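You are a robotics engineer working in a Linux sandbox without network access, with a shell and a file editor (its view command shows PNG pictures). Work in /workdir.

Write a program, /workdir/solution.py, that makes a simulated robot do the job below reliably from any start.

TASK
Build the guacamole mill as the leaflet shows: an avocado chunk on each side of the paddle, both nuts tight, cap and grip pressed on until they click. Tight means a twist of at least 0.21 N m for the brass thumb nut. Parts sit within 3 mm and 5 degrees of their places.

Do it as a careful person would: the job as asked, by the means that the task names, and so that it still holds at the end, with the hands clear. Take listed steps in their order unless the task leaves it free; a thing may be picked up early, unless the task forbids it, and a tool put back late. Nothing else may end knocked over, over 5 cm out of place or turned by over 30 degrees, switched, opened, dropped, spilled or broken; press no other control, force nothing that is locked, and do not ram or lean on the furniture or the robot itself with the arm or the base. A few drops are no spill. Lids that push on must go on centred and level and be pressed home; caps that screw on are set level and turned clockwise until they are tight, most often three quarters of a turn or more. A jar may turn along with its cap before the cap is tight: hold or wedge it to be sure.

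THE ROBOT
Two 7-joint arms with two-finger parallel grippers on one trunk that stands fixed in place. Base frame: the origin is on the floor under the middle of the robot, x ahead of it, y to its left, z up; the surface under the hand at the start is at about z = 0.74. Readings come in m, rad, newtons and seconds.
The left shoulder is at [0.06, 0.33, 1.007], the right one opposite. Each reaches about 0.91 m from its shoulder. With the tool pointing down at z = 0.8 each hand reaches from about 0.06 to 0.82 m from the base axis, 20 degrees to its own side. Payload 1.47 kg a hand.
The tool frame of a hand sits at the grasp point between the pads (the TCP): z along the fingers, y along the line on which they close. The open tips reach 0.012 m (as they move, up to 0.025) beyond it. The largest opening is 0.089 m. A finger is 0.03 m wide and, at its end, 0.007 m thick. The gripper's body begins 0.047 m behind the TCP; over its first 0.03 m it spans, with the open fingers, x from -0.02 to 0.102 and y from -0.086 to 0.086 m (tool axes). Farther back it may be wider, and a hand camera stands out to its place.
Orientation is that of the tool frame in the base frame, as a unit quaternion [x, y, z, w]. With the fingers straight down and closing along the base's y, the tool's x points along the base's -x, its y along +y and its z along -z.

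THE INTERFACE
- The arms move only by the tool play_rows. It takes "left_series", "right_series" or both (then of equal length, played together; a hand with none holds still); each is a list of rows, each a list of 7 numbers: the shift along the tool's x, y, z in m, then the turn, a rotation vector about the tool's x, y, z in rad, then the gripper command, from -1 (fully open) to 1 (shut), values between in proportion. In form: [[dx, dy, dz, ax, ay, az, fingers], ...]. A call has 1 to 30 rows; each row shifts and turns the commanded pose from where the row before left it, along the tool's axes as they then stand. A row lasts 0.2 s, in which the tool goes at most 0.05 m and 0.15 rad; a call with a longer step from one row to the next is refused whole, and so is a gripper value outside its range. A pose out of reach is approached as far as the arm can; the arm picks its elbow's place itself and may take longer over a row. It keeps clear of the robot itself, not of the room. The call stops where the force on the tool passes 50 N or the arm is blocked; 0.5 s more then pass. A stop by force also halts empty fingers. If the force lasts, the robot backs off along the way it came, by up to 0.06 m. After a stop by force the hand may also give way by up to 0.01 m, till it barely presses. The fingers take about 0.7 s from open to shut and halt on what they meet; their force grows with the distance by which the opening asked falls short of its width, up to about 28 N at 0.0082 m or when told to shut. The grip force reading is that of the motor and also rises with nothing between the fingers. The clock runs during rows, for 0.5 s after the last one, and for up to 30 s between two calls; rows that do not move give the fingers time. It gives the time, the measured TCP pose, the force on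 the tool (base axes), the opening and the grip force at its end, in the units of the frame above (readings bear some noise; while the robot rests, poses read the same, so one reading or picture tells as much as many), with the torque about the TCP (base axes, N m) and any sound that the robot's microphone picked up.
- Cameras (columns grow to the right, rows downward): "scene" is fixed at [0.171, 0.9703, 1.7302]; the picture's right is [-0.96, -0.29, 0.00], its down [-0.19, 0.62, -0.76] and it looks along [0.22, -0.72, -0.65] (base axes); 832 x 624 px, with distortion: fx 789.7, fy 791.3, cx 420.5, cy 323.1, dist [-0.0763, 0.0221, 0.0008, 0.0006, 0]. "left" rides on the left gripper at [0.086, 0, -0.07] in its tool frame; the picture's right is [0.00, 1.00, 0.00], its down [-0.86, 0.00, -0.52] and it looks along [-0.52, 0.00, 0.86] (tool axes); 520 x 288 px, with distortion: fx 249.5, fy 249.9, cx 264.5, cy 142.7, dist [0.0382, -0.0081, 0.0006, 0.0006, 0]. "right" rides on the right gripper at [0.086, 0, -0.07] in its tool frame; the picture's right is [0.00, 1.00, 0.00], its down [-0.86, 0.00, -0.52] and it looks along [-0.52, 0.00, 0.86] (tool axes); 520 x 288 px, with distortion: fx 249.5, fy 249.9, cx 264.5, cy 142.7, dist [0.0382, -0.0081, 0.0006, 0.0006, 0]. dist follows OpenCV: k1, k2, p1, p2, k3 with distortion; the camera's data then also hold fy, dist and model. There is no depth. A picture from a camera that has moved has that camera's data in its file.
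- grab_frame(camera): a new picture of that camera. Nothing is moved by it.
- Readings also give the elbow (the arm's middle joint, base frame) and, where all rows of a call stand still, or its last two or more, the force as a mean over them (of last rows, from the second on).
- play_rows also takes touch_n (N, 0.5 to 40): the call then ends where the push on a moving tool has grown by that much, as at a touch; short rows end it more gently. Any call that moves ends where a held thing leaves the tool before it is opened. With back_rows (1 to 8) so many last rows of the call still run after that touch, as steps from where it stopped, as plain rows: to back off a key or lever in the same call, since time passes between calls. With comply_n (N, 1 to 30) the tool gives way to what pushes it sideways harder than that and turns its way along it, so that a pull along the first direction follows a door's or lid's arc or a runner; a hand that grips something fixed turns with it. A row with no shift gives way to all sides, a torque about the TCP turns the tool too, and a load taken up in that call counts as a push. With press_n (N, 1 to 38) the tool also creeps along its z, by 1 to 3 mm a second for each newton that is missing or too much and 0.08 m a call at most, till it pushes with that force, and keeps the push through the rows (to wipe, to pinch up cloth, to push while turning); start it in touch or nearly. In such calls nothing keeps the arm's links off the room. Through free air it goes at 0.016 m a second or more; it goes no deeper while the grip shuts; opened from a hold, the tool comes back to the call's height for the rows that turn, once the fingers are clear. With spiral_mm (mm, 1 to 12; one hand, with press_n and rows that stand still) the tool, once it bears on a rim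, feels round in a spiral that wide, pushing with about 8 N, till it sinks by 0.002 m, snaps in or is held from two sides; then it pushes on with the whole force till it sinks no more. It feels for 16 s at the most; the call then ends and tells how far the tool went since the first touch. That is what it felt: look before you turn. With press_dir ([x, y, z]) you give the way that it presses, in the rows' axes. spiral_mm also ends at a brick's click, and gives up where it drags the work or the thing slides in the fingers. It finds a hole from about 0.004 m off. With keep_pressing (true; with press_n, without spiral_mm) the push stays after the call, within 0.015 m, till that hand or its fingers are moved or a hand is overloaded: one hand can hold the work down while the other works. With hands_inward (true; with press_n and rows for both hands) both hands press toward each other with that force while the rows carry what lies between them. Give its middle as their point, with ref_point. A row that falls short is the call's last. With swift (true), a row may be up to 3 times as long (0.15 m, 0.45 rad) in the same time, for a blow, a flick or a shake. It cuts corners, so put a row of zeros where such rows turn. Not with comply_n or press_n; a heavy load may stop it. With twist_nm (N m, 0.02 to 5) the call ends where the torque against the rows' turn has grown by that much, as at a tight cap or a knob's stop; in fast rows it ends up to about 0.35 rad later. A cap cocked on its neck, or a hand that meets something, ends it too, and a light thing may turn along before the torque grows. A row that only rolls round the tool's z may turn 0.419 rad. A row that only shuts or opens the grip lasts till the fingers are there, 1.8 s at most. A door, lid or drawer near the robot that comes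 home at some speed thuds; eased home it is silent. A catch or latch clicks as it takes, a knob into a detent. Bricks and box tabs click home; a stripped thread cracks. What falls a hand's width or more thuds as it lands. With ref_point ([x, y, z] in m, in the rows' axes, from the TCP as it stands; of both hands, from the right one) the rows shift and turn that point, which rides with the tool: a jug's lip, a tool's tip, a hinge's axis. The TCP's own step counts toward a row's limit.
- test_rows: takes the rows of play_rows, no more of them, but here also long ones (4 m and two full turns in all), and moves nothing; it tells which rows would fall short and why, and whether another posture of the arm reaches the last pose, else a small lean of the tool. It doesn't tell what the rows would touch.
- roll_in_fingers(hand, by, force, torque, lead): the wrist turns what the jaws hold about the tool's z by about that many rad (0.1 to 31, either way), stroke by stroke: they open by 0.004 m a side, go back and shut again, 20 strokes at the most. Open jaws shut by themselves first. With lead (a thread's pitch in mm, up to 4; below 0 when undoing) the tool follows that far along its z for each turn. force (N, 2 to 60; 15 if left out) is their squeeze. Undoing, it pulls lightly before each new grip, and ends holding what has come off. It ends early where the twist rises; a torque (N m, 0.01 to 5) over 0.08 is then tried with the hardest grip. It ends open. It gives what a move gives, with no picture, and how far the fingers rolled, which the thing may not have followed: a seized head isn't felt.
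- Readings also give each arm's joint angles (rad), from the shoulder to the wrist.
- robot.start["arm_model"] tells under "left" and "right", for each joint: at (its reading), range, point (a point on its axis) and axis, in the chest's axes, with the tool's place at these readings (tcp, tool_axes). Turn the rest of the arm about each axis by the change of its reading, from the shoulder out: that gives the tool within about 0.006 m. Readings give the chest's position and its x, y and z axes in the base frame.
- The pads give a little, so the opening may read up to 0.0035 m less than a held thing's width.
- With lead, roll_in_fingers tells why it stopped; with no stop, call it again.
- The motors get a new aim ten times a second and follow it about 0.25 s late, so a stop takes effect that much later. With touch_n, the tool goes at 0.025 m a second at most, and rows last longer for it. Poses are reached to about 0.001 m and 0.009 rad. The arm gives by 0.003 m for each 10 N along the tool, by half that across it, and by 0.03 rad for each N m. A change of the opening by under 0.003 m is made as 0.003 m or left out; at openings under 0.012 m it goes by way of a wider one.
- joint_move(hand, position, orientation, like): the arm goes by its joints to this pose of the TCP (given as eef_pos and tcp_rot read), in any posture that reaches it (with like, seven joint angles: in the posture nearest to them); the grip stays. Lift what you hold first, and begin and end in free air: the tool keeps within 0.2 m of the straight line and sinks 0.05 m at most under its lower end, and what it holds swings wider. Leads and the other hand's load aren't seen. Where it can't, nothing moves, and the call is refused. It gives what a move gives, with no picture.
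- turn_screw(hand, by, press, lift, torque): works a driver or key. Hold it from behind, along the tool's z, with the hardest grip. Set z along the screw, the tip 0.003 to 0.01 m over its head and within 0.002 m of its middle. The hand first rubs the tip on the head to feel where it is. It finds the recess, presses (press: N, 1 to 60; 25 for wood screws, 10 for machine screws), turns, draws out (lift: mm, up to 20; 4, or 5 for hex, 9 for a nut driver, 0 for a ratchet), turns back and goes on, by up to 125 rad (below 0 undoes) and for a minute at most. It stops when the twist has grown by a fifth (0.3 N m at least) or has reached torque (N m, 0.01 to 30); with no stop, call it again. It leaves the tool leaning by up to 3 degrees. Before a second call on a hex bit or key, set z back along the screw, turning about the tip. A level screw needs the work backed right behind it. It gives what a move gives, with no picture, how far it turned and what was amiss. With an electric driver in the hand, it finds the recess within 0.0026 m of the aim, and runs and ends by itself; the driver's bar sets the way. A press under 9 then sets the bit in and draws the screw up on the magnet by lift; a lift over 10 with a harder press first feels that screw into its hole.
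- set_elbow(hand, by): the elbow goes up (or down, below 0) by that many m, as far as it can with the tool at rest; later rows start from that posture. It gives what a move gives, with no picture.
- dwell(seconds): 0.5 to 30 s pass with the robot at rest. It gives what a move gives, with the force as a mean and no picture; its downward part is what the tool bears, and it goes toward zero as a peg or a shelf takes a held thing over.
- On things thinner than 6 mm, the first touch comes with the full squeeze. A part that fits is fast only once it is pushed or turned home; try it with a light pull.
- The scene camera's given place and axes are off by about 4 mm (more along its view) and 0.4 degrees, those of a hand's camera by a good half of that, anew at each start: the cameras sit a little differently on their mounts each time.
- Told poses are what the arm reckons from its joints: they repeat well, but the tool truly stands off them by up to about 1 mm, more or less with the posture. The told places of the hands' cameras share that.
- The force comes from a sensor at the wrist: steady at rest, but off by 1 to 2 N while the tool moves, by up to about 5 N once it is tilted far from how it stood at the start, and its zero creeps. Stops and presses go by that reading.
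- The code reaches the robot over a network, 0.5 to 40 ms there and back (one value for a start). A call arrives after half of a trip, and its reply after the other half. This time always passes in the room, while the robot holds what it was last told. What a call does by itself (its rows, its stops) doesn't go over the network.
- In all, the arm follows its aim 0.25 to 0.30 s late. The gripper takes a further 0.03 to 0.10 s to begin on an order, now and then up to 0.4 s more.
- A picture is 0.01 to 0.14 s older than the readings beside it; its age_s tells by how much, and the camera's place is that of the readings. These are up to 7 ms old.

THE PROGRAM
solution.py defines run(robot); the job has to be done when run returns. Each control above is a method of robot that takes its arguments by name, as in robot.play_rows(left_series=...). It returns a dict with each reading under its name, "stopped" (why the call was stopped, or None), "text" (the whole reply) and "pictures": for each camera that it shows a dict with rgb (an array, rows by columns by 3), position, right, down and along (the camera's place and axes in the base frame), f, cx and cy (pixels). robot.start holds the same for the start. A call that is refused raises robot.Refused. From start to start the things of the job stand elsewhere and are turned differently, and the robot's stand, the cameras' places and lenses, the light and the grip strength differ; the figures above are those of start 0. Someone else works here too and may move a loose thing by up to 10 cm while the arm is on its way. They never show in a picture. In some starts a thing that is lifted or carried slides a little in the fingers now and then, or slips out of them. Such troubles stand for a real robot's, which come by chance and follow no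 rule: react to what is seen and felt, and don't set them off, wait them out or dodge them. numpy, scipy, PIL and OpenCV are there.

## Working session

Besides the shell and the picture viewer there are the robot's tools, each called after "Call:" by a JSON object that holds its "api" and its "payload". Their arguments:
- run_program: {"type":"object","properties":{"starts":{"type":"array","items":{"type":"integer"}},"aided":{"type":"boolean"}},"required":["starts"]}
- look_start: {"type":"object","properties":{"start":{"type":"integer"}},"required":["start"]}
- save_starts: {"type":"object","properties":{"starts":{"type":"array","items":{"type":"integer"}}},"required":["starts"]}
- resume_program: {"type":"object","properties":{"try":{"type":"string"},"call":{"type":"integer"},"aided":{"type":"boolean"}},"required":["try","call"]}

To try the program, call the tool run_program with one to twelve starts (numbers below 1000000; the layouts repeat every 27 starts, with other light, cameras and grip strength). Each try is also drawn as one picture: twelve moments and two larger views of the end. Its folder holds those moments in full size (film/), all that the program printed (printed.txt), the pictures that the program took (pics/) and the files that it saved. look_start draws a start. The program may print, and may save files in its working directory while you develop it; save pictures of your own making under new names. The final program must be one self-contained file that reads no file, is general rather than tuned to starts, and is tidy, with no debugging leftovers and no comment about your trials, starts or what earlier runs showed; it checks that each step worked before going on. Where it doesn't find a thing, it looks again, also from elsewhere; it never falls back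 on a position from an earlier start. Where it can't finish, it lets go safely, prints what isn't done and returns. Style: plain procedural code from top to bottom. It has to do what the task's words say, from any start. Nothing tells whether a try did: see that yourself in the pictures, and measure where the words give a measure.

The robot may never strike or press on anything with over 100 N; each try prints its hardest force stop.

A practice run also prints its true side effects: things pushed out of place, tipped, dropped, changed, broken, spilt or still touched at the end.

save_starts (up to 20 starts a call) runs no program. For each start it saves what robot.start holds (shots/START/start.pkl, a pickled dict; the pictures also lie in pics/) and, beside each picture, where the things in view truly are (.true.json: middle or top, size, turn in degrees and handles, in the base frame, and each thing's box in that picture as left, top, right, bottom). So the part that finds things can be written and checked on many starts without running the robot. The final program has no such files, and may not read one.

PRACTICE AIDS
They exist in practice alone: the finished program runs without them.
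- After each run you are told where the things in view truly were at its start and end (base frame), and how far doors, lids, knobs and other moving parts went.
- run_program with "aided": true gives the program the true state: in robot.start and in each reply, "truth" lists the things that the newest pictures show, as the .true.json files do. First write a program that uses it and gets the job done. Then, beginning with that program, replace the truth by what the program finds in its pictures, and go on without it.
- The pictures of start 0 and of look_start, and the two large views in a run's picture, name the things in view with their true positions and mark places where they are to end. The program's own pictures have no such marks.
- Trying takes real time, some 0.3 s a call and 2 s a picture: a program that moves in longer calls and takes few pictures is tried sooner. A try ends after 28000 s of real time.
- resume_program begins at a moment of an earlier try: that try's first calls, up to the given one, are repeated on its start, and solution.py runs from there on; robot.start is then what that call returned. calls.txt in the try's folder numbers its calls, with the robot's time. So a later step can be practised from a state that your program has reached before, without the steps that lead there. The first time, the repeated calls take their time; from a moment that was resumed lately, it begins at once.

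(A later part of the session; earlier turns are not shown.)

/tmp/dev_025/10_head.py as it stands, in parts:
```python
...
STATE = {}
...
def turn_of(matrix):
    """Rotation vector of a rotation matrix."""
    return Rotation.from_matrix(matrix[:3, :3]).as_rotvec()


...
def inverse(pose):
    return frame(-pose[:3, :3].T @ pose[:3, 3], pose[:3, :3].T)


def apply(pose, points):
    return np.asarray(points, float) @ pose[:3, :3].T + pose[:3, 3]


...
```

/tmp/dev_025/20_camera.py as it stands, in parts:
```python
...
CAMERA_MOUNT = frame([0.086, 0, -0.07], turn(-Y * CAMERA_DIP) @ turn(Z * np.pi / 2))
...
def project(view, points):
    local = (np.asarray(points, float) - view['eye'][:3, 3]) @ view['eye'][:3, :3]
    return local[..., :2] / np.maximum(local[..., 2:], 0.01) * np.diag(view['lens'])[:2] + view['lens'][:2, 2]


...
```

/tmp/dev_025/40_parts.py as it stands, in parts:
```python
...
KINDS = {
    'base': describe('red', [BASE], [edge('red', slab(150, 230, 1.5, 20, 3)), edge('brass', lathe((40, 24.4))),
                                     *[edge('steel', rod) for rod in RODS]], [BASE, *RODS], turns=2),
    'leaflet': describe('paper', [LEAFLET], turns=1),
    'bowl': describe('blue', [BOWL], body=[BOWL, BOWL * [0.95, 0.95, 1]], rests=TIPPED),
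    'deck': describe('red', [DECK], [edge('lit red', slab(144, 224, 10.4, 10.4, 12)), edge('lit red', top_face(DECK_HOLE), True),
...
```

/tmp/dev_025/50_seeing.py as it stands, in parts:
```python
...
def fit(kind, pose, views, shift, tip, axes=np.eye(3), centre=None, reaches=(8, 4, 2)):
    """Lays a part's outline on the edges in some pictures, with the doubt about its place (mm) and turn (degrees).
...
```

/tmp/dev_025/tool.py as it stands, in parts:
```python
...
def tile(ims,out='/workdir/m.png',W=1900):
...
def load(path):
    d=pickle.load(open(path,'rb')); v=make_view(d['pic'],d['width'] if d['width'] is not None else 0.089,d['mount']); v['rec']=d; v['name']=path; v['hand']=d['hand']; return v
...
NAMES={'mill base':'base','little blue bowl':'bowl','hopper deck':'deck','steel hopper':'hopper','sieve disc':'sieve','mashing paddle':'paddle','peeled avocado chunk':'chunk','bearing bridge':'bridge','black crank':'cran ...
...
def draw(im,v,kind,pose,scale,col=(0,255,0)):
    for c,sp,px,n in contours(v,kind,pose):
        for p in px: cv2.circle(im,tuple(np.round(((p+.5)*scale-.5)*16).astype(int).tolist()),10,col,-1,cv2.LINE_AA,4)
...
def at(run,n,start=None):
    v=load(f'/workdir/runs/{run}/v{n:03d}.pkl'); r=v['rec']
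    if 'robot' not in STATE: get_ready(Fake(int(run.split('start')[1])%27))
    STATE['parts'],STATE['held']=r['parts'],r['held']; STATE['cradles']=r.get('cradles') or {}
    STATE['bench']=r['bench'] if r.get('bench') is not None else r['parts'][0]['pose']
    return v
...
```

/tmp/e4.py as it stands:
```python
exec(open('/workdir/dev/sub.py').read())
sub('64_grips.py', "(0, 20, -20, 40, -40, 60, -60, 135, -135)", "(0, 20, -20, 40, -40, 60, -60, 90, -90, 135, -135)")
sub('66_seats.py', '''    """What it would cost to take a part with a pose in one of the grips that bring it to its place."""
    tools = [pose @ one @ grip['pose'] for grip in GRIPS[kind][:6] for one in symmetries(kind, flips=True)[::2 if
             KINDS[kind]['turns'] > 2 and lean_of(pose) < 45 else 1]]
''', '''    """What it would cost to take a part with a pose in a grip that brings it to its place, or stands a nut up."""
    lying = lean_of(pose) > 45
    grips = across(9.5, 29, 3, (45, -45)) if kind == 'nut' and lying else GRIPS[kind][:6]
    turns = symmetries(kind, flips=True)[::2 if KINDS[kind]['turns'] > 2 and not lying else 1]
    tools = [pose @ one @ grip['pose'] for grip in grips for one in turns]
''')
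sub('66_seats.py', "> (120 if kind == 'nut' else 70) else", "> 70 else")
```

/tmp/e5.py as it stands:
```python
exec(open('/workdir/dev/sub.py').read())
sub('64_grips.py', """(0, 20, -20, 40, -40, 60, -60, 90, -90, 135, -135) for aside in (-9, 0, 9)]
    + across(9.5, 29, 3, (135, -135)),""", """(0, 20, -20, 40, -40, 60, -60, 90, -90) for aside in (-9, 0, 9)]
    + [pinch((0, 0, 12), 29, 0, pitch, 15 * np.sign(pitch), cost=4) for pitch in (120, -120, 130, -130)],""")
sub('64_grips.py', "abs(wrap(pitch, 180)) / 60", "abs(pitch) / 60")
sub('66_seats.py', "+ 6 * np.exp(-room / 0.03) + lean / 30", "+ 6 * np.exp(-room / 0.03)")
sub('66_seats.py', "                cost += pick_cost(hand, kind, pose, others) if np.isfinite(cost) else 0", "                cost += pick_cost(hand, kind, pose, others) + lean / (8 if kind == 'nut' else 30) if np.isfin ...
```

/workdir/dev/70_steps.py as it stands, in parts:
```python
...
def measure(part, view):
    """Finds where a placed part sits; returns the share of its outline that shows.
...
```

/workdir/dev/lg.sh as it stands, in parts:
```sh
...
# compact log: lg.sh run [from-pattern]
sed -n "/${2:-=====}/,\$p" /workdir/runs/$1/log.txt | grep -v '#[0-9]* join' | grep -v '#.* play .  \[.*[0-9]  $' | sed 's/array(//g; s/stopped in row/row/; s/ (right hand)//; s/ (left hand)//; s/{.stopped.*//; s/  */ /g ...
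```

View /workdir/m.png

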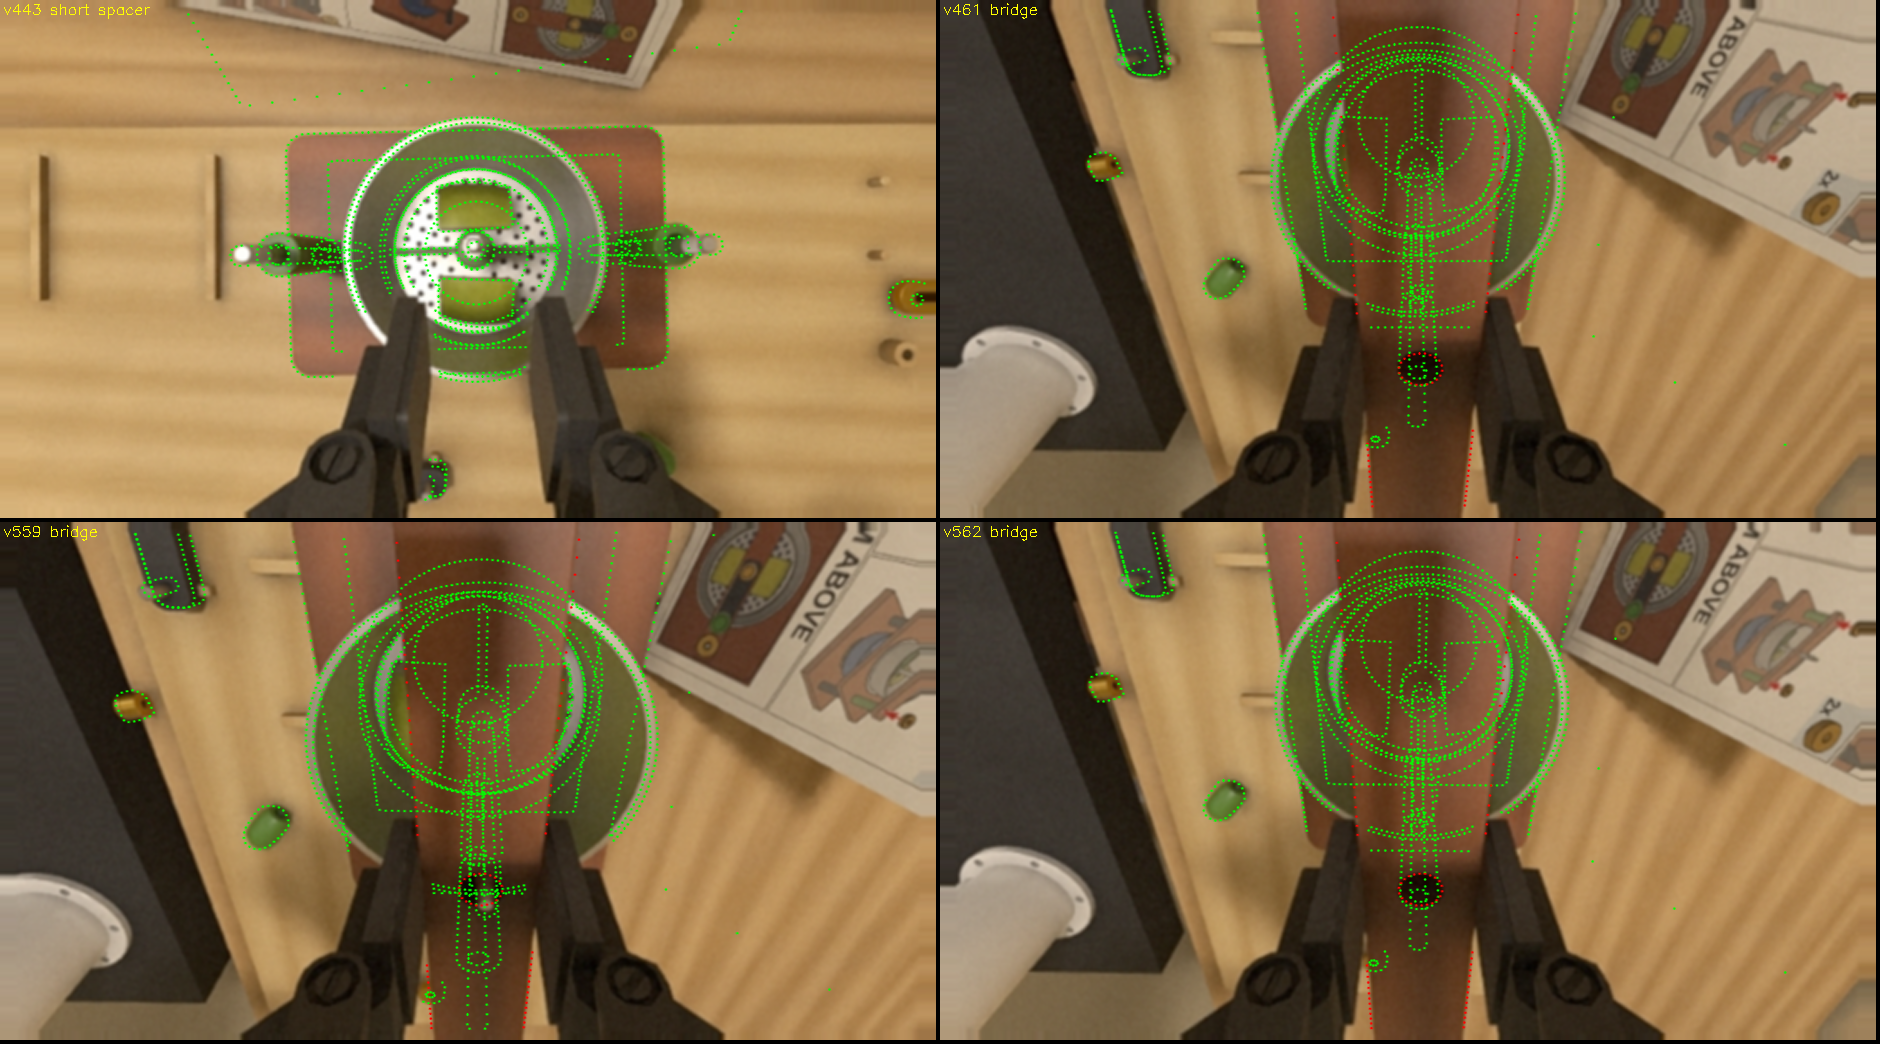

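```bash
cd /workdir; sed -n '822,893p' runs/025_start113/log.txt | sed 's/array(//g; s/stopped in row.*//; s/ (right hand)//; s/  */ /g; s/ w 0.03.*//' | cut -c1-130 | grep -v 'play r \[' ; grep -h 'feel\|height' runs/02[0-5]*/log.txt | wc -l; for r in runs/02[0-5]* runs/01[5-9]*; do echo $r $(awk '/=====/{k=$3} / height /{ if(k!=p) printf " | %s:",k; p=k; printf " %.1f",($2=="height"?$3:$4)*1000}' $r/log.txt); done | cut -c1-700
```

```text
 893.5 #591 look right
 893.5 in hand 0.52 [ 0. -0. -0.0004] [ 0.0068 -0.3388 0.0291]
 893.5 in hand 0.54 [ 0.0004 0. -0.0011] [ 0.0037 -0.2017 0.0272]
 895.7 line [ 0. -0. 0.0641] [0.2547 0.0822 0.0648]
 896.7 line [ 0.0001 -0.0004 0.0617] [0.2547 0.0822 0.0648]
 897.4 line [0.0001 0.0005 0.0607] [-0.2263 -0.4099 0.2249]
 900.8 #596 play r {'touch_n': 4} [ 0.4625 -0.0521 0.9892] F [-0.4, 0.1, 0.0] T [-0.01, -0.08, -0.01]
 900.8 height 0.0426 [-0. 0.0002]
 901.6 line [-0.0002 0.0003 0.0415] [-0.2315 0.0789 -0.4214]
 902.6 line [-0.0001 -0.0004 0.0384] [0.2547 0.0822 0.0648]
 903.4 line [-0.0003 0.0006 0.0374] [0.2547 0.0822 0.0648]
 905.0 #600 play r {'touch_n': 4} [ 0.4626 -0.0519 0.9785] F [-0.6, 0.4, 2.4] T [-0.21, -0.1, -0.02]
 905.0 height 0.0319 [-0.0002 0.0004]
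 907.2 #602 play r {'touch_n': 4} [ 0.4624 -0.0531 0.978 ] F [-0.7, 0.5, 1.4] T [-0.13, -0.09, -0.02]
 907.2 height 0.0314 [-0.0004 -0.0009]
 908.5 #603 play r {'touch_n': 4} [ 0.4624 -0.0532 0.9779] F [-0.6, 0.0, 0.8] T [-0.04, -0.07, -0.04]
 908.5 height 0.0313 [-0.0004 -0.001 ]
 919.6 feel [-2.175 -1.6 8.8 ] [-0.1 0.0825 -0.0175] [-0.0025 -0.0081 0. ]
 921.8 #615 play r {'touch_n': 4} [ 0.4621 -0.0541 0.9778] F [-0.8, -0.2, 0.8] T [0.05, -0.11, -0.03]
 921.8 height 0.0312 [-0.0007 -0.0019]
 932.9 feel [-2.2 -1.75 8.4 ] [-0.045 0.0575 -0.01 ] [ 0.0005 -0.0015 0. ]
 935.2 #627 play r {'touch_n': 4} [ 0.4622 -0.0545 0.978 ] F [-0.5, 0.5, 0.8] T [-0.01, -0.08, 0.0]
 935.2 height 0.0314 [-0.0006 -0.0022]
 940.0 #628 play r {'touch_n': 12} [ 0.4628 -0.0543 0.978 ] F [-1.8, -1.6, 10.7] T [-0.19, -0.02, -0.01]
 941.2 #629 play r {'touch_n': 4} [ 0.4627 -0.0544 0.978 ] F [-0.6, 0.0, 1.3] T [0.02, -0.1, 0.0]
 941.2 height 0.0314 [ 0.0001 -0.0022]
 952.3 feel [-1.65 -0.4 8.725] [-0.095 0.02 0.0225] [ 0.0025 -0.0103 0. ]
 954.5 #641 play r {'touch_n': 4} [ 0.4628 -0.0555 0.9778] F [-0.5, -0.1, 0.7] T [0.09, -0.08, -0.01]
 954.5 height 0.0312 [ 0. -0.0032]
 965.6 feel [-0.8 -1.525 8.075] [-0.1075 0.0325 0.025 ] [-0.0019 -0.0094 0. ]
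 967.9 #653 play r {'touch_n': 4} [ 0.4625 -0.0562 0.9781] F [-0.7, 0.4, 1.4] T [0.07, -0.09, -0.01]
 967.9 height 0.0315 [-0.0003 -0.0039]
 979.0 feel [-2.525 -1.725 9.075] [-0.1025 0.0475 0.005 ] [ 0.0019 -0.007 0. ]
 981.2 #665 play r {'touch_n': 4} [ 0.4621 -0.0573 0.9782] F [-0.6, 0.7, 1.1] T [0.02, -0.07, -0.01]
 981.2 height 0.0316 [-0.0007 -0.005 ]
 986.0 #666 play r {'touch_n': 12} [ 0.4632 -0.0571 0.9779] F [-2.0, -1.2, 10.5] T [-0.08, -0.1, 0.0]
 987.4 #667 play r {'touch_n': 4} [ 0.4631 -0.0571 0.9779] F [-0.9, 0.1, 1.7] T [0.04, -0.16, -0.01]
 987.4 height 0.0313 [ 0.0005 -0.0049]
 998.5 feel [-0. 0.325 7.55 ] [-0.1425 0.0275 0.005 ] [-0.0037 -0.0215 0. ]
1000.8 #679 play r {'touch_n': 4} [ 0.4627 -0.058 0.9779] F [-0.9, 0.2, 1.0] T [0.07, -0.13, -0.01]
1000.8 height 0.0313 [-0.0001 -0.0057]
1011.9 feel [-2.075 -0.375 8.575] [-0.05 0.0525 0.015 ] [ 0.0004 -0.0055 0. ]
1012.6 SETBACK the bridge does not go into its place
354
runs/020_start6 | nut: 14.7 14.4 15.1 7.0 14.9 14.7 9.3
runs/021_start6 | crank: -0.3 | cap: 1.6 | grip: 2.3
runs/022_start6 | grip: 1.5
runs/023_start57 | long: -0.3 122.3 122.1 110.3 111.0 3.8 0.2 | bowl: -1.7 | deck: -0.1 | hopper: -1.1 | sieve: 0.8 | paddle: -1.0 | chunk: -0.6 0.1 | short: 28.3 28.0 27.9 28.1 0.1 -1.3
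runs/023_start65 | long: -0.3 115.6 115.5 99.7 0.5 | bowl: -0.5 | deck: -0.5 | hopper: -1.4 | sieve: 0.4 | paddle: -0.5 | chunk: 0.3 0.2 | short: 1.0 28.3 28.4 13.1 0.5 | bridge: 0.1 43.3 31.4 0.1 | nut: 6.5 -0.3 14.3 7.9 | crank: 11.6 11.5 11.4 11.5 11.6 11.5 11.5 11.6 11.5 11.5 21.2 21.2 21.2 -1.1 | cap: 1.7 | grip: 14.6 14.4 8.5 7.6 3.9
runs/023_start68 | long: 0.6 108.8 107.9 15.2 14.5 -0.5 | bowl: -0.1 | deck: -0.4 | hopper: -1.2 | sieve: 0.4 | paddle: -0.6 | chunk: -0.2 0.4 | short: -0.5 12.8 1.3 | bridge: 48.4 48.3 48.3 48.6 48.5 48.4 48.4 48.3 48.4 48.7 42.8 32.7 32.1 32.1 15.3 1.5 | nut: 15.0 14.2 7.1 2.0 9.7
runs/023_start72
runs/024_start107 | nut: 0.2 -0.1
runs/024_start81 | nut: -0.2
runs/024_start82 | nut: 0.8
runs/024_start86 | nut: -0.0
runs/024_start88 | nut: -0.8
runs/024_start92 | nut: -0.4
runs/024_start95 | nut: -0.9 -0.2
runs/024_start97 | nut: -0.3
runs/025_start113 | long: 77.8 73.3 67.3 1.0 115.1 88.2 77.3 68.6 50.1 47.7 40.9 33.6 20.6 15.9 114.4 53.5 16.3 0.9 | bowl: -1.4 | deck: -1.3 0.5 | hopper: -0.3 | sieve: 2.0 2.0 1.8 | paddle: -0.5 | chunk: -0.9 0.2 | short: 27.0 1.0 11.2 1.3 | bridge: 42.9 35.7 35.7 35.7 35.8 35.5 35.7 35.8 35.7 35.6 35.7 42.6 31.9 31.4 31.3 31.2 31.4 31.4 31.2 31.5 31.6 31.3 31.3 58.4 58.4 48.2 48.4 48.2 48.0 48.2 48.3 48.3 43.3 36.6 36.6 36.3 36.4 36.4 36.4 36.3 36.3 36.3 36.5 43.1 35.6 35.5 35.5 31.3 31.0 31.0 30.9 31.1 31.0 31.0 31.0 31.1 31.1 31.0 48.0 48.0 42.3 36.3 36.4 36.3 36.1 36.1 36.0 36.2 36.2 36.1 36.3 42.1 32.1 31.4 31.4 31.3 31.3 31.3 31.3 31.2 31.1 31.1 31.2
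runs/025_start84 | long: 0.5 100.8 100.9 100.7 100.7 100.5 100.6 100.6 100.5 100.6 100.7 111.3 111.1 110.0 111.1 109.4 109.0 108.4 106.9 108.0 106.5 106.2 106.1 104.7 105.5 104.4 103.7 102.8 101.9 100.9 101.7
runs/025_start93 | long: 0.1 0.2 | bowl: -0.3 | deck: 0.6 0.4 -0.6 | hopper: -1.5 | sieve: 0.6 | paddle: -0.8 | chunk: -0.6 0.2 | short: 0.0 73.1 49.7 22.6 17.0 -0.9 | bridge: 43.2 34.9 34.6 31.2 14.3 14.3 0.0 | nut: 14.5 6.3 13.8 6.5 | crank: -0.5 | cap: 1.7 | grip: 1.3
runs/025_start99
runs/015_start6
runs/016_start6
runs/017_start6 | bridge: 0.3 34.3 34.3 34.1 34.3
runs/018_start6 | bridge: 31.7 7.3 7.1
runs/019_start6 | bridge: 34.8 34.8 34.7 34.8 34.9 34.7 12.9 -0.1 | nut: 14.6 13.0 12.1 11.4
```

```bash
cd /workdir; grep -l spiral runs/*/log.txt runs/*/printed.txt runs/*/calls.txt 2>/dev/null | head -20; grep -h spiral runs/*/log.txt 2>/dev/null | cut -c1-420 | head -20; cat dev/e4.py dev/e5.py | head -70; ls runs | sed 's/_.*//' | uniq | tr '\n' ' '
```

```text
runs/012_start1/log.txt
runs/012_start21/log.txt
runs/017_start6/log.txt
  83.4 #33 play_rows r {'press_n': 8, 'spiral_mm': 4, 'press_dir': [0.002330513132621388, 0.006821647788710805, 0.9999740165774239]} [0.5659 0.0499 0.9506] F [0.2, 0.3, -0.2] T [-0.05, 0.02, 0.01] w 0.0189 27.7  {"right joints allow a turn about the tool's z of": [3.142, -3.491], 'the right tool went since the first touch': [-0.0038, -0.0013, -0.0804]}
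  81.1 #34 play_rows r {'press_n': 8, 'spiral_mm': 4, 'press_dir': [0.006309779157729481, 0.00042998495052673177, 0.9999800006999758]} [0.5167 0.0934 0.9499] F [-3.1, 0.1, 0.0] T [-0.1, -0.08, 0.01] w 0.0189 27.6  {"right joints allow a turn about the tool's z of": [3.316, -3.316]}
 102.5 #36 play_rows r {'press_n': 8, 'spiral_mm': 4, 'press_dir': [0.00445986620401388, -0.00032999010029699147, 0.9999900002999913]} [0.5204 0.0943 0.9054] F [-4.8, -0.6, 8.5] T [-0.08, -0.21, 0.1] w 0.0189 27.7  {"right joints allow a turn about the tool's z of": [3.316, -3.316], 'the right tool went since the first touch': [0.0035, 0.0005, 0.0]}
 644.5 #408 play r {'press_n': 8, 'spiral_mm': 4} [ 0.4614 -0.1526  0.9819] F [0.1, 0.0, 7.4] T [-0.01, 0.1, 0.0] w 0.0299 28.2  {'the right tool went since the first touch': [0.0006, 0.0, 0.0]}
 663.1 #410 play r {'press_n': 8, 'spiral_mm': 4} [ 0.4617 -0.1537  0.9822] F [0.1, 0.2, 6.0] T [-0.01, 0.1, -0.01] w 0.0299 27.7  {'the right tool went since the first touch': [0.0012, -0.0006, 0.0]}


def run(robot):
    if RESUME: restore(robot, *RESUME)
    else:
        get_ready(robot)
        take_stock()
        for p in STATE['parts']: log(p['kind'], '%.2f' % p['score'], middle_of(p), '%.0f' % lean_of(p['pose']))
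    try:
        for kind in PLACES:
            for attempt in range(6):
                if len(placed(kind)) < KINDS[kind]['count']:
                    _LOG['tag'] = kind
                    checkpoint(kind)
                    if kind == 'deck' and under_deck(): set_aside(under_deck()[0])
                    else: put_in(kind, 0)
    except Setback as e:
        print('setback', kind, e); log('SETBACK', e); look('right'); look('left')


def run(robot):
    restore(robot, *RESUME)
    try:
        for index, pose in enumerate(places('nut')):
            part = [p for p in placed('nut') if p['place'] == index][0]
            part['pose'] = shifted(pose, Z * 0.0035)
            seat = {'pose': pose, 'place': index, 'short': 0, 'rise': 0.04, 'cost': 0}
            plan = plan_pick(part, GRIPS['nut'], [seat])
            hand = plan['hand']
            hover_over(part, plan, [])
            goal = plan['stand'] @ plan['grip']['pose']
            go(hand, goal, stride=0.01)
            STATE['held'] = {'hand': hand, 'part': part, 'width': 0.029, 'pose': inverse(plan['grip']['pose'])}
            screw_down(seat)
            set_opening(hand, 0)
            for k in range(1):
                r = command('play_rows', **{hand + '_series': [[0, 0, 0, 0, 0, 0.02, 1]] * 15}, twist_nm=0.25)
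                log(r['text'].split('time')[0])
                STATE['aim'][hand] = tool_pose(hand)
            look(hand)
            let_go(seat)
            inspect(hand, ['nut'])
        for kind in PLACES:
            for attempt in range(3):
                if len(placed(kind)) < KINDS[kind]['count']:
                    _LOG['tag'] = kind
                    checkpoint(kind)
                    put_in(kind, 0)
    except Setback as e:
        print('setback', e); log('SETBACK', e); look('right'); look('left')
003 004 005 006 007 008 009 010 011 012 013 014 015 016 017 018 019 020 021 022 023 024 025 
```

```bash
cd /workdir; cat > /tmp/a2.py <<'E'
exec(open('/workdir/dev/tool.py').read())
import sys
for run in sys.argv[1:]:
    rows=[]
    fs=sorted(glob.glob(f'runs/{run}/v*.pkl'),key=lambda f:int(f.split('/v')[-1][:-4]))
    mounts=pickle.load(open(sorted(glob.glob(f'runs/{run}/ck*.pkl'))[0],'rb'))['mount']
    for f in fs:
        n=int(f.split('/v')[-1][:-4])
        if n>720: break
        d=pickle.load(open(f,'rb'))
        if not d['parts'] or d['hand']!='right' or n<17: continue
        v=at(run,n); T=[t for t in d['truth'] or [] if t['name'] in NAMES]
        dip=np.degrees(np.arcsin(-v['eye'][2,2])); hd=np.degrees(np.arctan2(v['tool'][1,0],v['tool'][0,0]))
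        E=[]
        if d['held']:
            p=d['held']['part']; pose=v['tool']@d['held']['pose']
            if p['kind'] in('chunk','crank','paddle','bowl','hopper'): continue
            pose,s=fit(p['kind'],pose,[v],(1,1,0.3),(.3,.3,.3),reaches=(4,3,2))
            b=KINDS[p['kind']]['body']; c=apply(pose,(b.min(0)+b.max(0))/2)
            C=[t for t in T if NAMES[t['name']]==p['kind']]
            if C and c[2]>0.9 and dip>50 and dip<66:
                t=min(C,key=lambda t:np.linalg.norm(c-t['centre'])); e=(t['centre']-c)*1000
                rows.append(('held '+p['kind'],n,hd,dip,c,e,1))
            continue
        if dip<75: continue
        for p in STATE['parts']:
            if p['kind'] not in('base','deck','hopper','sieve','bridge') or not p['placed']: continue
            q=dict(p); sv=[o['pose'] for o in STATE['parts']]
            s=measure(p,v); pose=p['pose']
            for o,x in zip(STATE['parts'],sv): o['pose']=x
            C=[t for t in T if NAMES[t['name']]==p['kind']]
            if s>0.55 and C and np.linalg.norm(v['eye'][:2,3]-pose[:2,3])<0.06:
                E.append((np.array(C[0]['centre'])-pose[:3,3])*[1000,1000,0]); c=pose[:3,3]
        if E: rows.append(('mill',n,hd,dip,c,np.mean(E,0),len(E)))
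    print(run, 'mount err', (inverse(CAMERA_MOUNT)@mounts['right'])[:3,3]*1000, np.degrees(turn_of(inverse(CAMERA_MOUNT)@mounts['right'])))
    for r in rows: print('   %-18s %4d hd %4.0f dip %2.0f at %s  truth-model %s n=%d'%(r[0],r[1],r[2],r[3],r[4].round(2),r[5].round(1),r[6]))
E
python3 /tmp/a2.py 025_start113 025_start93 2>&1 | tail -70 & python3 /tmp/a2.py 023_start65 023_start68 > /tmp/a2b.txt 2>&1; wait; cat /tmp/a2b.txt
```

```text
025_start113 mount err [-1.2284  1.3234  2.9326] [-0.3465  0.1332 -0.0546]
   mill                 24 hd    0 dip 90 at [ 0.46 -0.05  0.75]  truth-model [1.5 0.7 0. ] n=1
   held long spacer     39 hd   30 dip 59 at [ 0.46 -0.14  1.01]  truth-model [-0.3 -0.1  1.1] n=1
   mill                 53 hd    0 dip 90 at [ 0.46 -0.05  0.75]  truth-model [1.8 0.5 0. ] n=1
   held long spacer     71 hd   45 dip 59 at [0.46 0.04 1.01]  truth-model [ 0.3 -0.7  1.7] n=1
   held long spacer     89 hd   45 dip 59 at [0.46 0.04 1.01]  truth-model [ 0.6 -0.6  1.5] n=1
   mill                103 hd   -0 dip 90 at [ 0.46 -0.05  0.75]  truth-model [1.7 0.6 0. ] n=1
   held long spacer    119 hd   45 dip 58 at [0.46 0.04 1.01]  truth-model [ 0.5 -0.6  0.8] n=1
   mill                133 hd    0 dip 90 at [ 0.46 -0.05  0.75]  truth-model [1.6 1.1 0. ] n=1
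   mill                163 hd   -0 dip 89 at [ 0.46 -0.05  0.75]  truth-model [1.8 1.1 0. ] n=1
   mill                300 hd   -0 dip 89 at [ 0.46 -0.05  0.85]  truth-model [0.8 0.5 0. ] n=1
   mill                327 hd    0 dip 90 at [ 0.46 -0.05  0.85]  truth-model [1.1 0.7 0. ] n=1
   mill                355 hd   15 dip 90 at [ 0.46 -0.05  0.85]  truth-model [1.  0.6 0. ] n=1
   mill                389 hd   30 dip 89 at [ 0.46 -0.05  0.85]  truth-model [1.3 0.8 0. ] n=1
   held short spacer   406 hd   46 dip 60 at [0.46 0.04 1.  ]  truth-model [-0.1 -0.2  2. ] n=1
   mill                417 hd    0 dip 90 at [ 0.46 -0.05  0.85]  truth-model [1.  0.7 0. ] n=1
   mill                443 hd   -0 dip 90 at [ 0.46 -0.05  0.85]  truth-model [0.9 0.9 0. ] n=1
   held bridge         461 hd   91 dip 59 at [ 0.46 -0.05  1.  ]  truth-model [ 1.4 -1.7  0.1] n=1
   held bridge         559 hd   92 dip 59 at [ 0.46 -0.05  0.96]  truth-model [ 0.5 -1.1  0.5] n=1
   held bridge         562 hd   92 dip 59 at [ 0.46 -0.05  1.  ]  truth-model [ 1.  -1.6  0.3] n=1
   mill                576 hd   -0 dip 90 at [ 0.46 -0.05  0.85]  truth-model [1.  0.9 0. ] n=1
   held bridge         591 hd   91 dip 59 at [ 0.46 -0.05  1.  ]  truth-model [ 0.5 -1.8  0.3] n=1
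   held bridge         691 hd   91 dip 59 at [ 0.46 -0.06  0.96]  truth-model [ 1.1 -1.1  0.3] n=1
   held bridge         694 hd   91 dip 59 at [ 0.46 -0.06  1.  ]  truth-model [ 1.  -1.5  0.1] n=1
   mill                708 hd    0 dip 90 at [ 0.46 -0.05  0.85]  truth-model [0.8 1.1 0. ] n=1
025_start93 mount err [-0.3611  0.1221  5.3302] [-0.2833  0.0208  0.1541]
   mill                 24 hd    0 dip 90 at [ 0.56 -0.1   0.75]  truth-model [0.2 0.5 0. ] n=1
   held long spacer     39 hd   30 dip 59 at [ 0.56 -0.01  1.01]  truth-model [-0.9 -0.1 -0. ] n=1
   mill                 50 hd   -0 dip 89 at [ 0.56 -0.1   0.75]  truth-model [0.5 0.3 0. ] n=1
   held long spacer     67 hd   15 dip 59 at [ 0.56 -0.19  1.01]  truth-model [-0.2  0.6  0.9] n=1
   mill                 79 hd   -0 dip 90 at [ 0.56 -0.1   0.75]  truth-model [0.6 0.5 0. ] n=1
   mill                109 hd    0 dip 90 at [ 0.56 -0.1   0.75]  truth-model [1.  0.1 0. ] n=1
   mill                369 hd    0 dip 90 at [ 0.57 -0.1   0.85]  truth-model [-0.  0.  0.] n=1
   mill                396 hd    0 dip 89 at [ 0.56 -0.1   0.85]  truth-model [0.4 0.1 0. ] n=1
   mill                424 hd    0 dip 90 at [ 0.57 -0.1   0.85]  truth-model [-0.1  0.3  0. ] n=1
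   mill                453 hd   -0 dip 90 at [ 0.56 -0.1   0.85]  truth-model [0.2 0.  0. ] n=1
   held short spacer   470 hd   15 dip 59 at [ 0.56 -0.19  1.  ]  truth-model [0.  0.4 0.7] n=1
   mill                480 hd    0 dip 89 at [ 0.56 -0.1   0.85]  truth-model [0.4 0.2 0. ] n=1
   mill                513 hd    0 dip 90 at [ 0.56 -0.1   0.85]  truth-model [0.8 0.3 0. ] n=1
   held bridge         530 hd   90 dip 58 at [ 0.56 -0.1   1.  ]  truth-model [ 0.3 -0.7 -0.1] n=1
   mill                562 hd    0 dip 90 at [ 0.56 -0.1   0.92]  truth-model [-0.1  0.3  0. ] n=3
   held nut            580 hd   90 dip 58 at [ 0.56 -0.01  0.98]  truth-model [-0.7  0.4  0.9] n=1
   held nut            588 hd -140 dip 59 at [ 0.56 -0.01  0.94]  truth-model [0.2 1.2 0.5] n=1
   held nut            590 hd -130 dip 59 at [ 0.56 -0.01  0.94]  truth-model [0.5 1.4 0. ] n=1
   held nut            592 hd  -64 dip 58 at [ 0.56 -0.01  0.94]  truth-model [-0.8  1.3  0.6] n=1
   mill                597 hd    0 dip 90 at [ 0.56 -0.1   0.92]  truth-model [0.1 0.8 0. ] n=3
   held nut            615 hd   90 dip 59 at [ 0.57 -0.19  0.98]  truth-model [-0.2  0.7  0.2] n=1
   held nut            623 hd -140 dip 58 at [ 0.57 -0.19  0.94]  truth-model [-0.3  0.7  0.3] n=1
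   held nut            625 hd -140 dip 58 at [ 0.57 -0.19  0.94]  truth-model [-0.5  1.   0.5] n=1
   held nut            627 hd  -76 dip 59 at [ 0.57 -0.19  0.94]  truth-model [-0.1  1.   0.8] n=1
   mill                632 hd    0 dip 90 at [ 0.56 -0.1   0.92]  truth-model [-0.1  0.5  0. ] n=3
   mill                658 hd   -0 dip 90 at [ 0.56 -0.1   0.85]  truth-model [-0.2  0.6  0. ] n=3
   mill                695 hd    0 dip 90 at [ 0.56 -0.1   0.84]  truth-model [-0.3  0.6  0. ] n=2
023_start65 mount err [-1.206   0.7586 -3.4754] [-0.1689 -0.1349 -0.1286]
   mill                 23 hd   -0 dip 90 at [ 0.51 -0.06  0.75]  truth-model [-0.  -0.9  0. ] n=1
   held long spacer     37 hd   45 dip 59 at [0.51 0.03 1.01]  truth-model [ 0.4 -0.4  0.3] n=1
   mill                 49 hd    0 dip 90 at [ 0.51 -0.06  0.75]  truth-model [-0.5 -1.2  0. ] n=1
   held long spacer     66 hd   15 dip 59 at [ 0.51 -0.15  1.01]  truth-model [-0.1 -0.3  0.5] n=1
   mill                 90 hd   -0 dip 90 at [ 0.51 -0.06  0.75]  truth-model [-0.6 -1.1  0. ] n=1
   mill                119 hd    0 dip 90 at [ 0.51 -0.06  0.75]  truth-model [-0.5 -0.8  0. ] n=1
   mill                227 hd    0 dip 90 at [ 0.51 -0.06  0.85]  truth-model [-0.2 -0.3  0. ] n=1
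   mill                253 hd   -0 dip 90 at [ 0.51 -0.06  0.85]  truth-model [ 0.4 -0.   0. ] n=1
   mill                281 hd  -90 dip 90 at [ 0.51 -0.06  0.85]  truth-model [0.2 0.1 0. ] n=1
   mill                310 hd  -90 dip 90 at [ 0.51 -0.06  0.85]  truth-model [-0.5 -0.1  0. ] n=1
   mill                311 hd  -90 dip 90 at [ 0.51 -0.06  0.85]  truth-model [-0.3  0.   0. ] n=1
   mill                314 hd  -90 dip 90 at [ 0.51 -0.06  0.85]  truth-model [-0.1 -0.1  0. ] n=1
   held short spacer   332 hd   30 dip 59 at [0.51 0.03 1.  ]  truth-model [-0.4 -0.2  0.5] n=1
   mill                342 hd   -0 dip 90 at [ 0.51 -0.06  0.85]  truth-model [ 0.1 -0.   0. ] n=1
   held short spacer   358 hd   30 dip 59 at [ 0.51 -0.15  1.  ]  truth-model [-0.4 -1.1  0.2] n=1
   mill                381 hd    0 dip 90 at [ 0.51 -0.06  0.85]  truth-model [ 0.1 -1.1  0. ] n=1
   mill                448 hd    0 dip 90 at [ 0.51 -0.06  0.92]  truth-model [-0.2 -0.7  0. ] n=2
   held nut            462 hd   90 dip 59 at [0.51 0.03 0.98]  truth-model [0.  0.5 1.1] n=1
   held nut            469 hd -150 dip 59 at [0.51 0.03 0.94]  truth-model [ 0.4 -0.6  0.1] n=1
   held nut            471 hd -130 dip 58 at [0.51 0.03 0.94]  truth-model [ 0.2 -0.5  0.1] n=1
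   held nut            473 hd   48 dip 59 at [0.51 0.03 0.94]  truth-model [-0.1 -0.5  0.8] n=1
   mill                478 hd    0 dip 90 at [ 0.51 -0.06  0.92]  truth-model [-0.1 -0.4  0. ] n=2
   held nut            514 hd   91 dip 59 at [ 0.51 -0.15  0.98]  truth-model [ 0.1 -0.4  0.4] n=1
   held nut            518 hd   90 dip 52 at [ 0.51 -0.15  0.98]  truth-model [ 0.4 -0.7  0.2] n=1
   held nut            526 hd -120 dip 65 at [ 0.51 -0.15  0.94]  truth-model [-1.2 -2.5  1.6] n=1
   held nut            528 hd  -35 dip 63 at [ 0.51 -0.15  0.94]  truth-model [-0.  -0.9 -1. ] n=1
   mill                535 hd    0 dip 90 at [ 0.51 -0.06  0.92]  truth-model [-0.2 -0.4  0. ] n=2
   mill                653 hd   -0 dip 90 at [ 0.51 -0.06  0.92]  truth-model [-0.3 -0.2  0. ] n=2
   mill                701 hd    0 dip 90 at [ 0.51 -0.06  0.85]  truth-model [ 0.5 -0.6  0. ] n=1
023_start68 mount err [2.0447 1.3561 0.5739] [0.031  0.0344 0.009 ]
   mill                 24 hd   -0 dip 90 at [ 0.51 -0.1   0.75]  truth-model [0.5 0.2 0. ] n=1
   held long spacer     38 hd   30 dip 59 at [ 0.51 -0.01  1.01]  truth-model [0.7 0.1 1. ] n=1
   mill                 49 hd   -0 dip 90 at [ 0.51 -0.1   0.75]  truth-model [0.4 0.3 0. ] n=1
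   mill                 82 hd   -0 dip 90 at [ 0.51 -0.1   0.75]  truth-model [0.3 0.1 0. ] n=1
   mill                112 hd    0 dip 90 at [ 0.51 -0.1   0.75]  truth-model [0.3 0.4 0. ] n=1
   mill                205 hd   -0 dip 90 at [ 0.51 -0.1   0.85]  truth-model [ 0.8 -0.7  0. ] n=1
   mill                231 hd   -0 dip 90 at [ 0.51 -0.1   0.85]  truth-model [ 0.9 -0.5  0. ] n=1
   mill                259 hd    0 dip 90 at [ 0.51 -0.1   0.85]  truth-model [ 0.8 -0.5  0. ] n=1
   mill                288 hd    0 dip 90 at [ 0.51 -0.1   0.85]  truth-model [ 0.8 -0.5  0. ] n=1
   held short spacer   304 hd    1 dip 59 at [ 0.51 -0.19  1.  ]  truth-model [ 0.  -0.5  1.2] n=1
   mill                314 hd    0 dip 90 at [ 0.51 -0.1   0.85]  truth-model [ 1.4 -0.5  0. ] n=1
   held short spacer   330 hd   31 dip 59 at [ 0.51 -0.01  1.  ]  truth-model [0.1 0.1 1. ] n=1
   mill                341 hd   -0 dip 90 at [ 0.51 -0.1   0.85]  truth-model [ 0.9 -0.5  0. ] n=1
   held bridge         360 hd    0 dip 59 at [ 0.35 -0.35  1.07]  truth-model [  45.7  249.4 -167.1] n=1
   held bridge         390 hd   -0 dip 59 at [ 0.35 -0.35  1.07]  truth-model [  45.3  248.5 -163.3] n=1
   mill                442 hd    0 dip 90 at [ 0.51 -0.1   0.85]  truth-model [ 0.8 -0.2  0. ] n=1
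   held bridge         457 hd   90 dip 59 at [ 0.52 -0.1   1.  ]  truth-model [-0.3 -2.5 -2.2] n=1
   held bridge         544 hd   91 dip 55 at [ 0.51 -0.1   0.98]  truth-model [ 0.6 -2.3 -1. ] n=1
   held bridge         547 hd   91 dip 55 at [ 0.51 -0.1   1.  ]  truth-model [ 0.4 -2.7 -1.8] n=1
   mill                558 hd   -0 dip 90 at [ 0.51 -0.1   0.85]  truth-model [ 1.3 -0.1  0. ] n=1
   held bridge         572 hd   90 dip 59 at [ 0.51 -0.1   1.  ]  truth-model [ 0.  -1.7 -1.6] n=1
   mill                602 hd    0 dip 90 at [ 0.51 -0.1   0.92]  truth-model [ 1.  -0.2  0. ] n=2
   held nut            617 hd   91 dip 59 at [ 0.51 -0.01  0.98]  truth-model [-0.  -0.6  0.4] n=1
   held nut            636 hd -129 dip 59 at [ 0.51 -0.01  0.95]  truth-model [ 0.9 -0.1 -0.3] n=1
   held nut            638 hd -119 dip 60 at [ 0.51 -0.01  0.94]  truth-model [ 1.2  0.2 -0.5] n=1
   held nut            640 hd  -60 dip 59 at [ 0.51 -0.01  0.94]  truth-model [-0.1  0.   0.2] n=1
   mill                645 hd   -0 dip 90 at [ 0.51 -0.1   0.92]  truth-model [0.7 0.5 0. ] n=2
   held nut            683 hd   91 dip 59 at [ 0.51 -0.19  0.98]  truth-model [ 0.7 -0.8  0. ] n=1
   held nut            687 hd  -29 dip 51 at [ 0.51 -0.19  0.98]  truth-model [ 2.2 -0.8  5.2] n=1
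   held nut            694 hd   41 dip 55 at [ 0.51 -0.19  0.95]  truth-model [-0.3  2.2 -8.7] n=1
   held nut            696 hd   41 dip 55 at [ 0.51 -0.19  0.95]  truth-model [-0.5  2.3 -8.6] n=1
   held nut            698 hd   41 dip 55 at [ 0.51 -0.19  0.95]  truth-model [-0.6  2.3 -8.7] n=1
   held nut            700 hd   41 dip 55 at [ 0.51 -0.19  0.95]  truth-model [-0.6  2.3 -8.7] n=1
   held nut            702 hd   41 dip 55 at [ 0.51 -0.19  0.95]  truth-model [-0.6  2.3 -8.7] n=1
   held nut            704 hd   41 dip 55 at [ 0.51 -0.19  0.95]  truth-model [-0.6  2.3 -8.7] n=1
   held nut            706 hd   41 dip 55 at [ 0.51 -0.19  0.95]  truth-model [-0.6  2.3 -8.6] n=1
   held nut            708 hd   41 dip 55 at [ 0.51 -0.19  0.95]  truth-model [-0.6  2.3 -8.7] n=1
   held nut            709 hd   41 dip 55 at [ 0.51 -0.19  0.95]  truth-model [-0.6  2.3 -8.7] n=1
   mill                715 hd    0 dip 90 at [ 0.51 -0.1   0.92]  truth-model [ 1.1 -0.   0. ] n=2
```

```bash
cd /workdir; cat > /tmp/a3.py <<'E'
exec(open('/workdir/dev/tool.py').read())
ims=[]
for run,n in (('025_start113',450),('025_start113',455),('025_start113',461),('025_start113',559),('025_start93',519),('025_start93',524),('025_start93',530),('023_start68',457)):
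    v=at(run,n); H=STATE['held']
    pose=v['tool']@H['pose'] if H else [p for p in STATE['parts'] if p['kind']=='bridge'][0]['pose']
    s=8; im=cv2.resize((255*(v['image'].clip(0,255)/255)**0.45).astype(np.uint8)[:,:,::-1],None,fx=s,fy=s,interpolation=cv2.INTER_CUBIC).copy()
    draw(im,v,'bridge',pose,s)
    c=project(v,apply(pose,[0,0,0.014]))*s; c=c.astype(int)
    im=im[c[1]-200:c[1]+200,c[0]-230:c[0]+230].copy(); cv2.putText(im,f'{run} {n}',(3,14),0,0.5,(0,255,255),1); ims.append(im)
tile(ims)
E
python3 /tmp/a3.py
```

```text
(no output)
```

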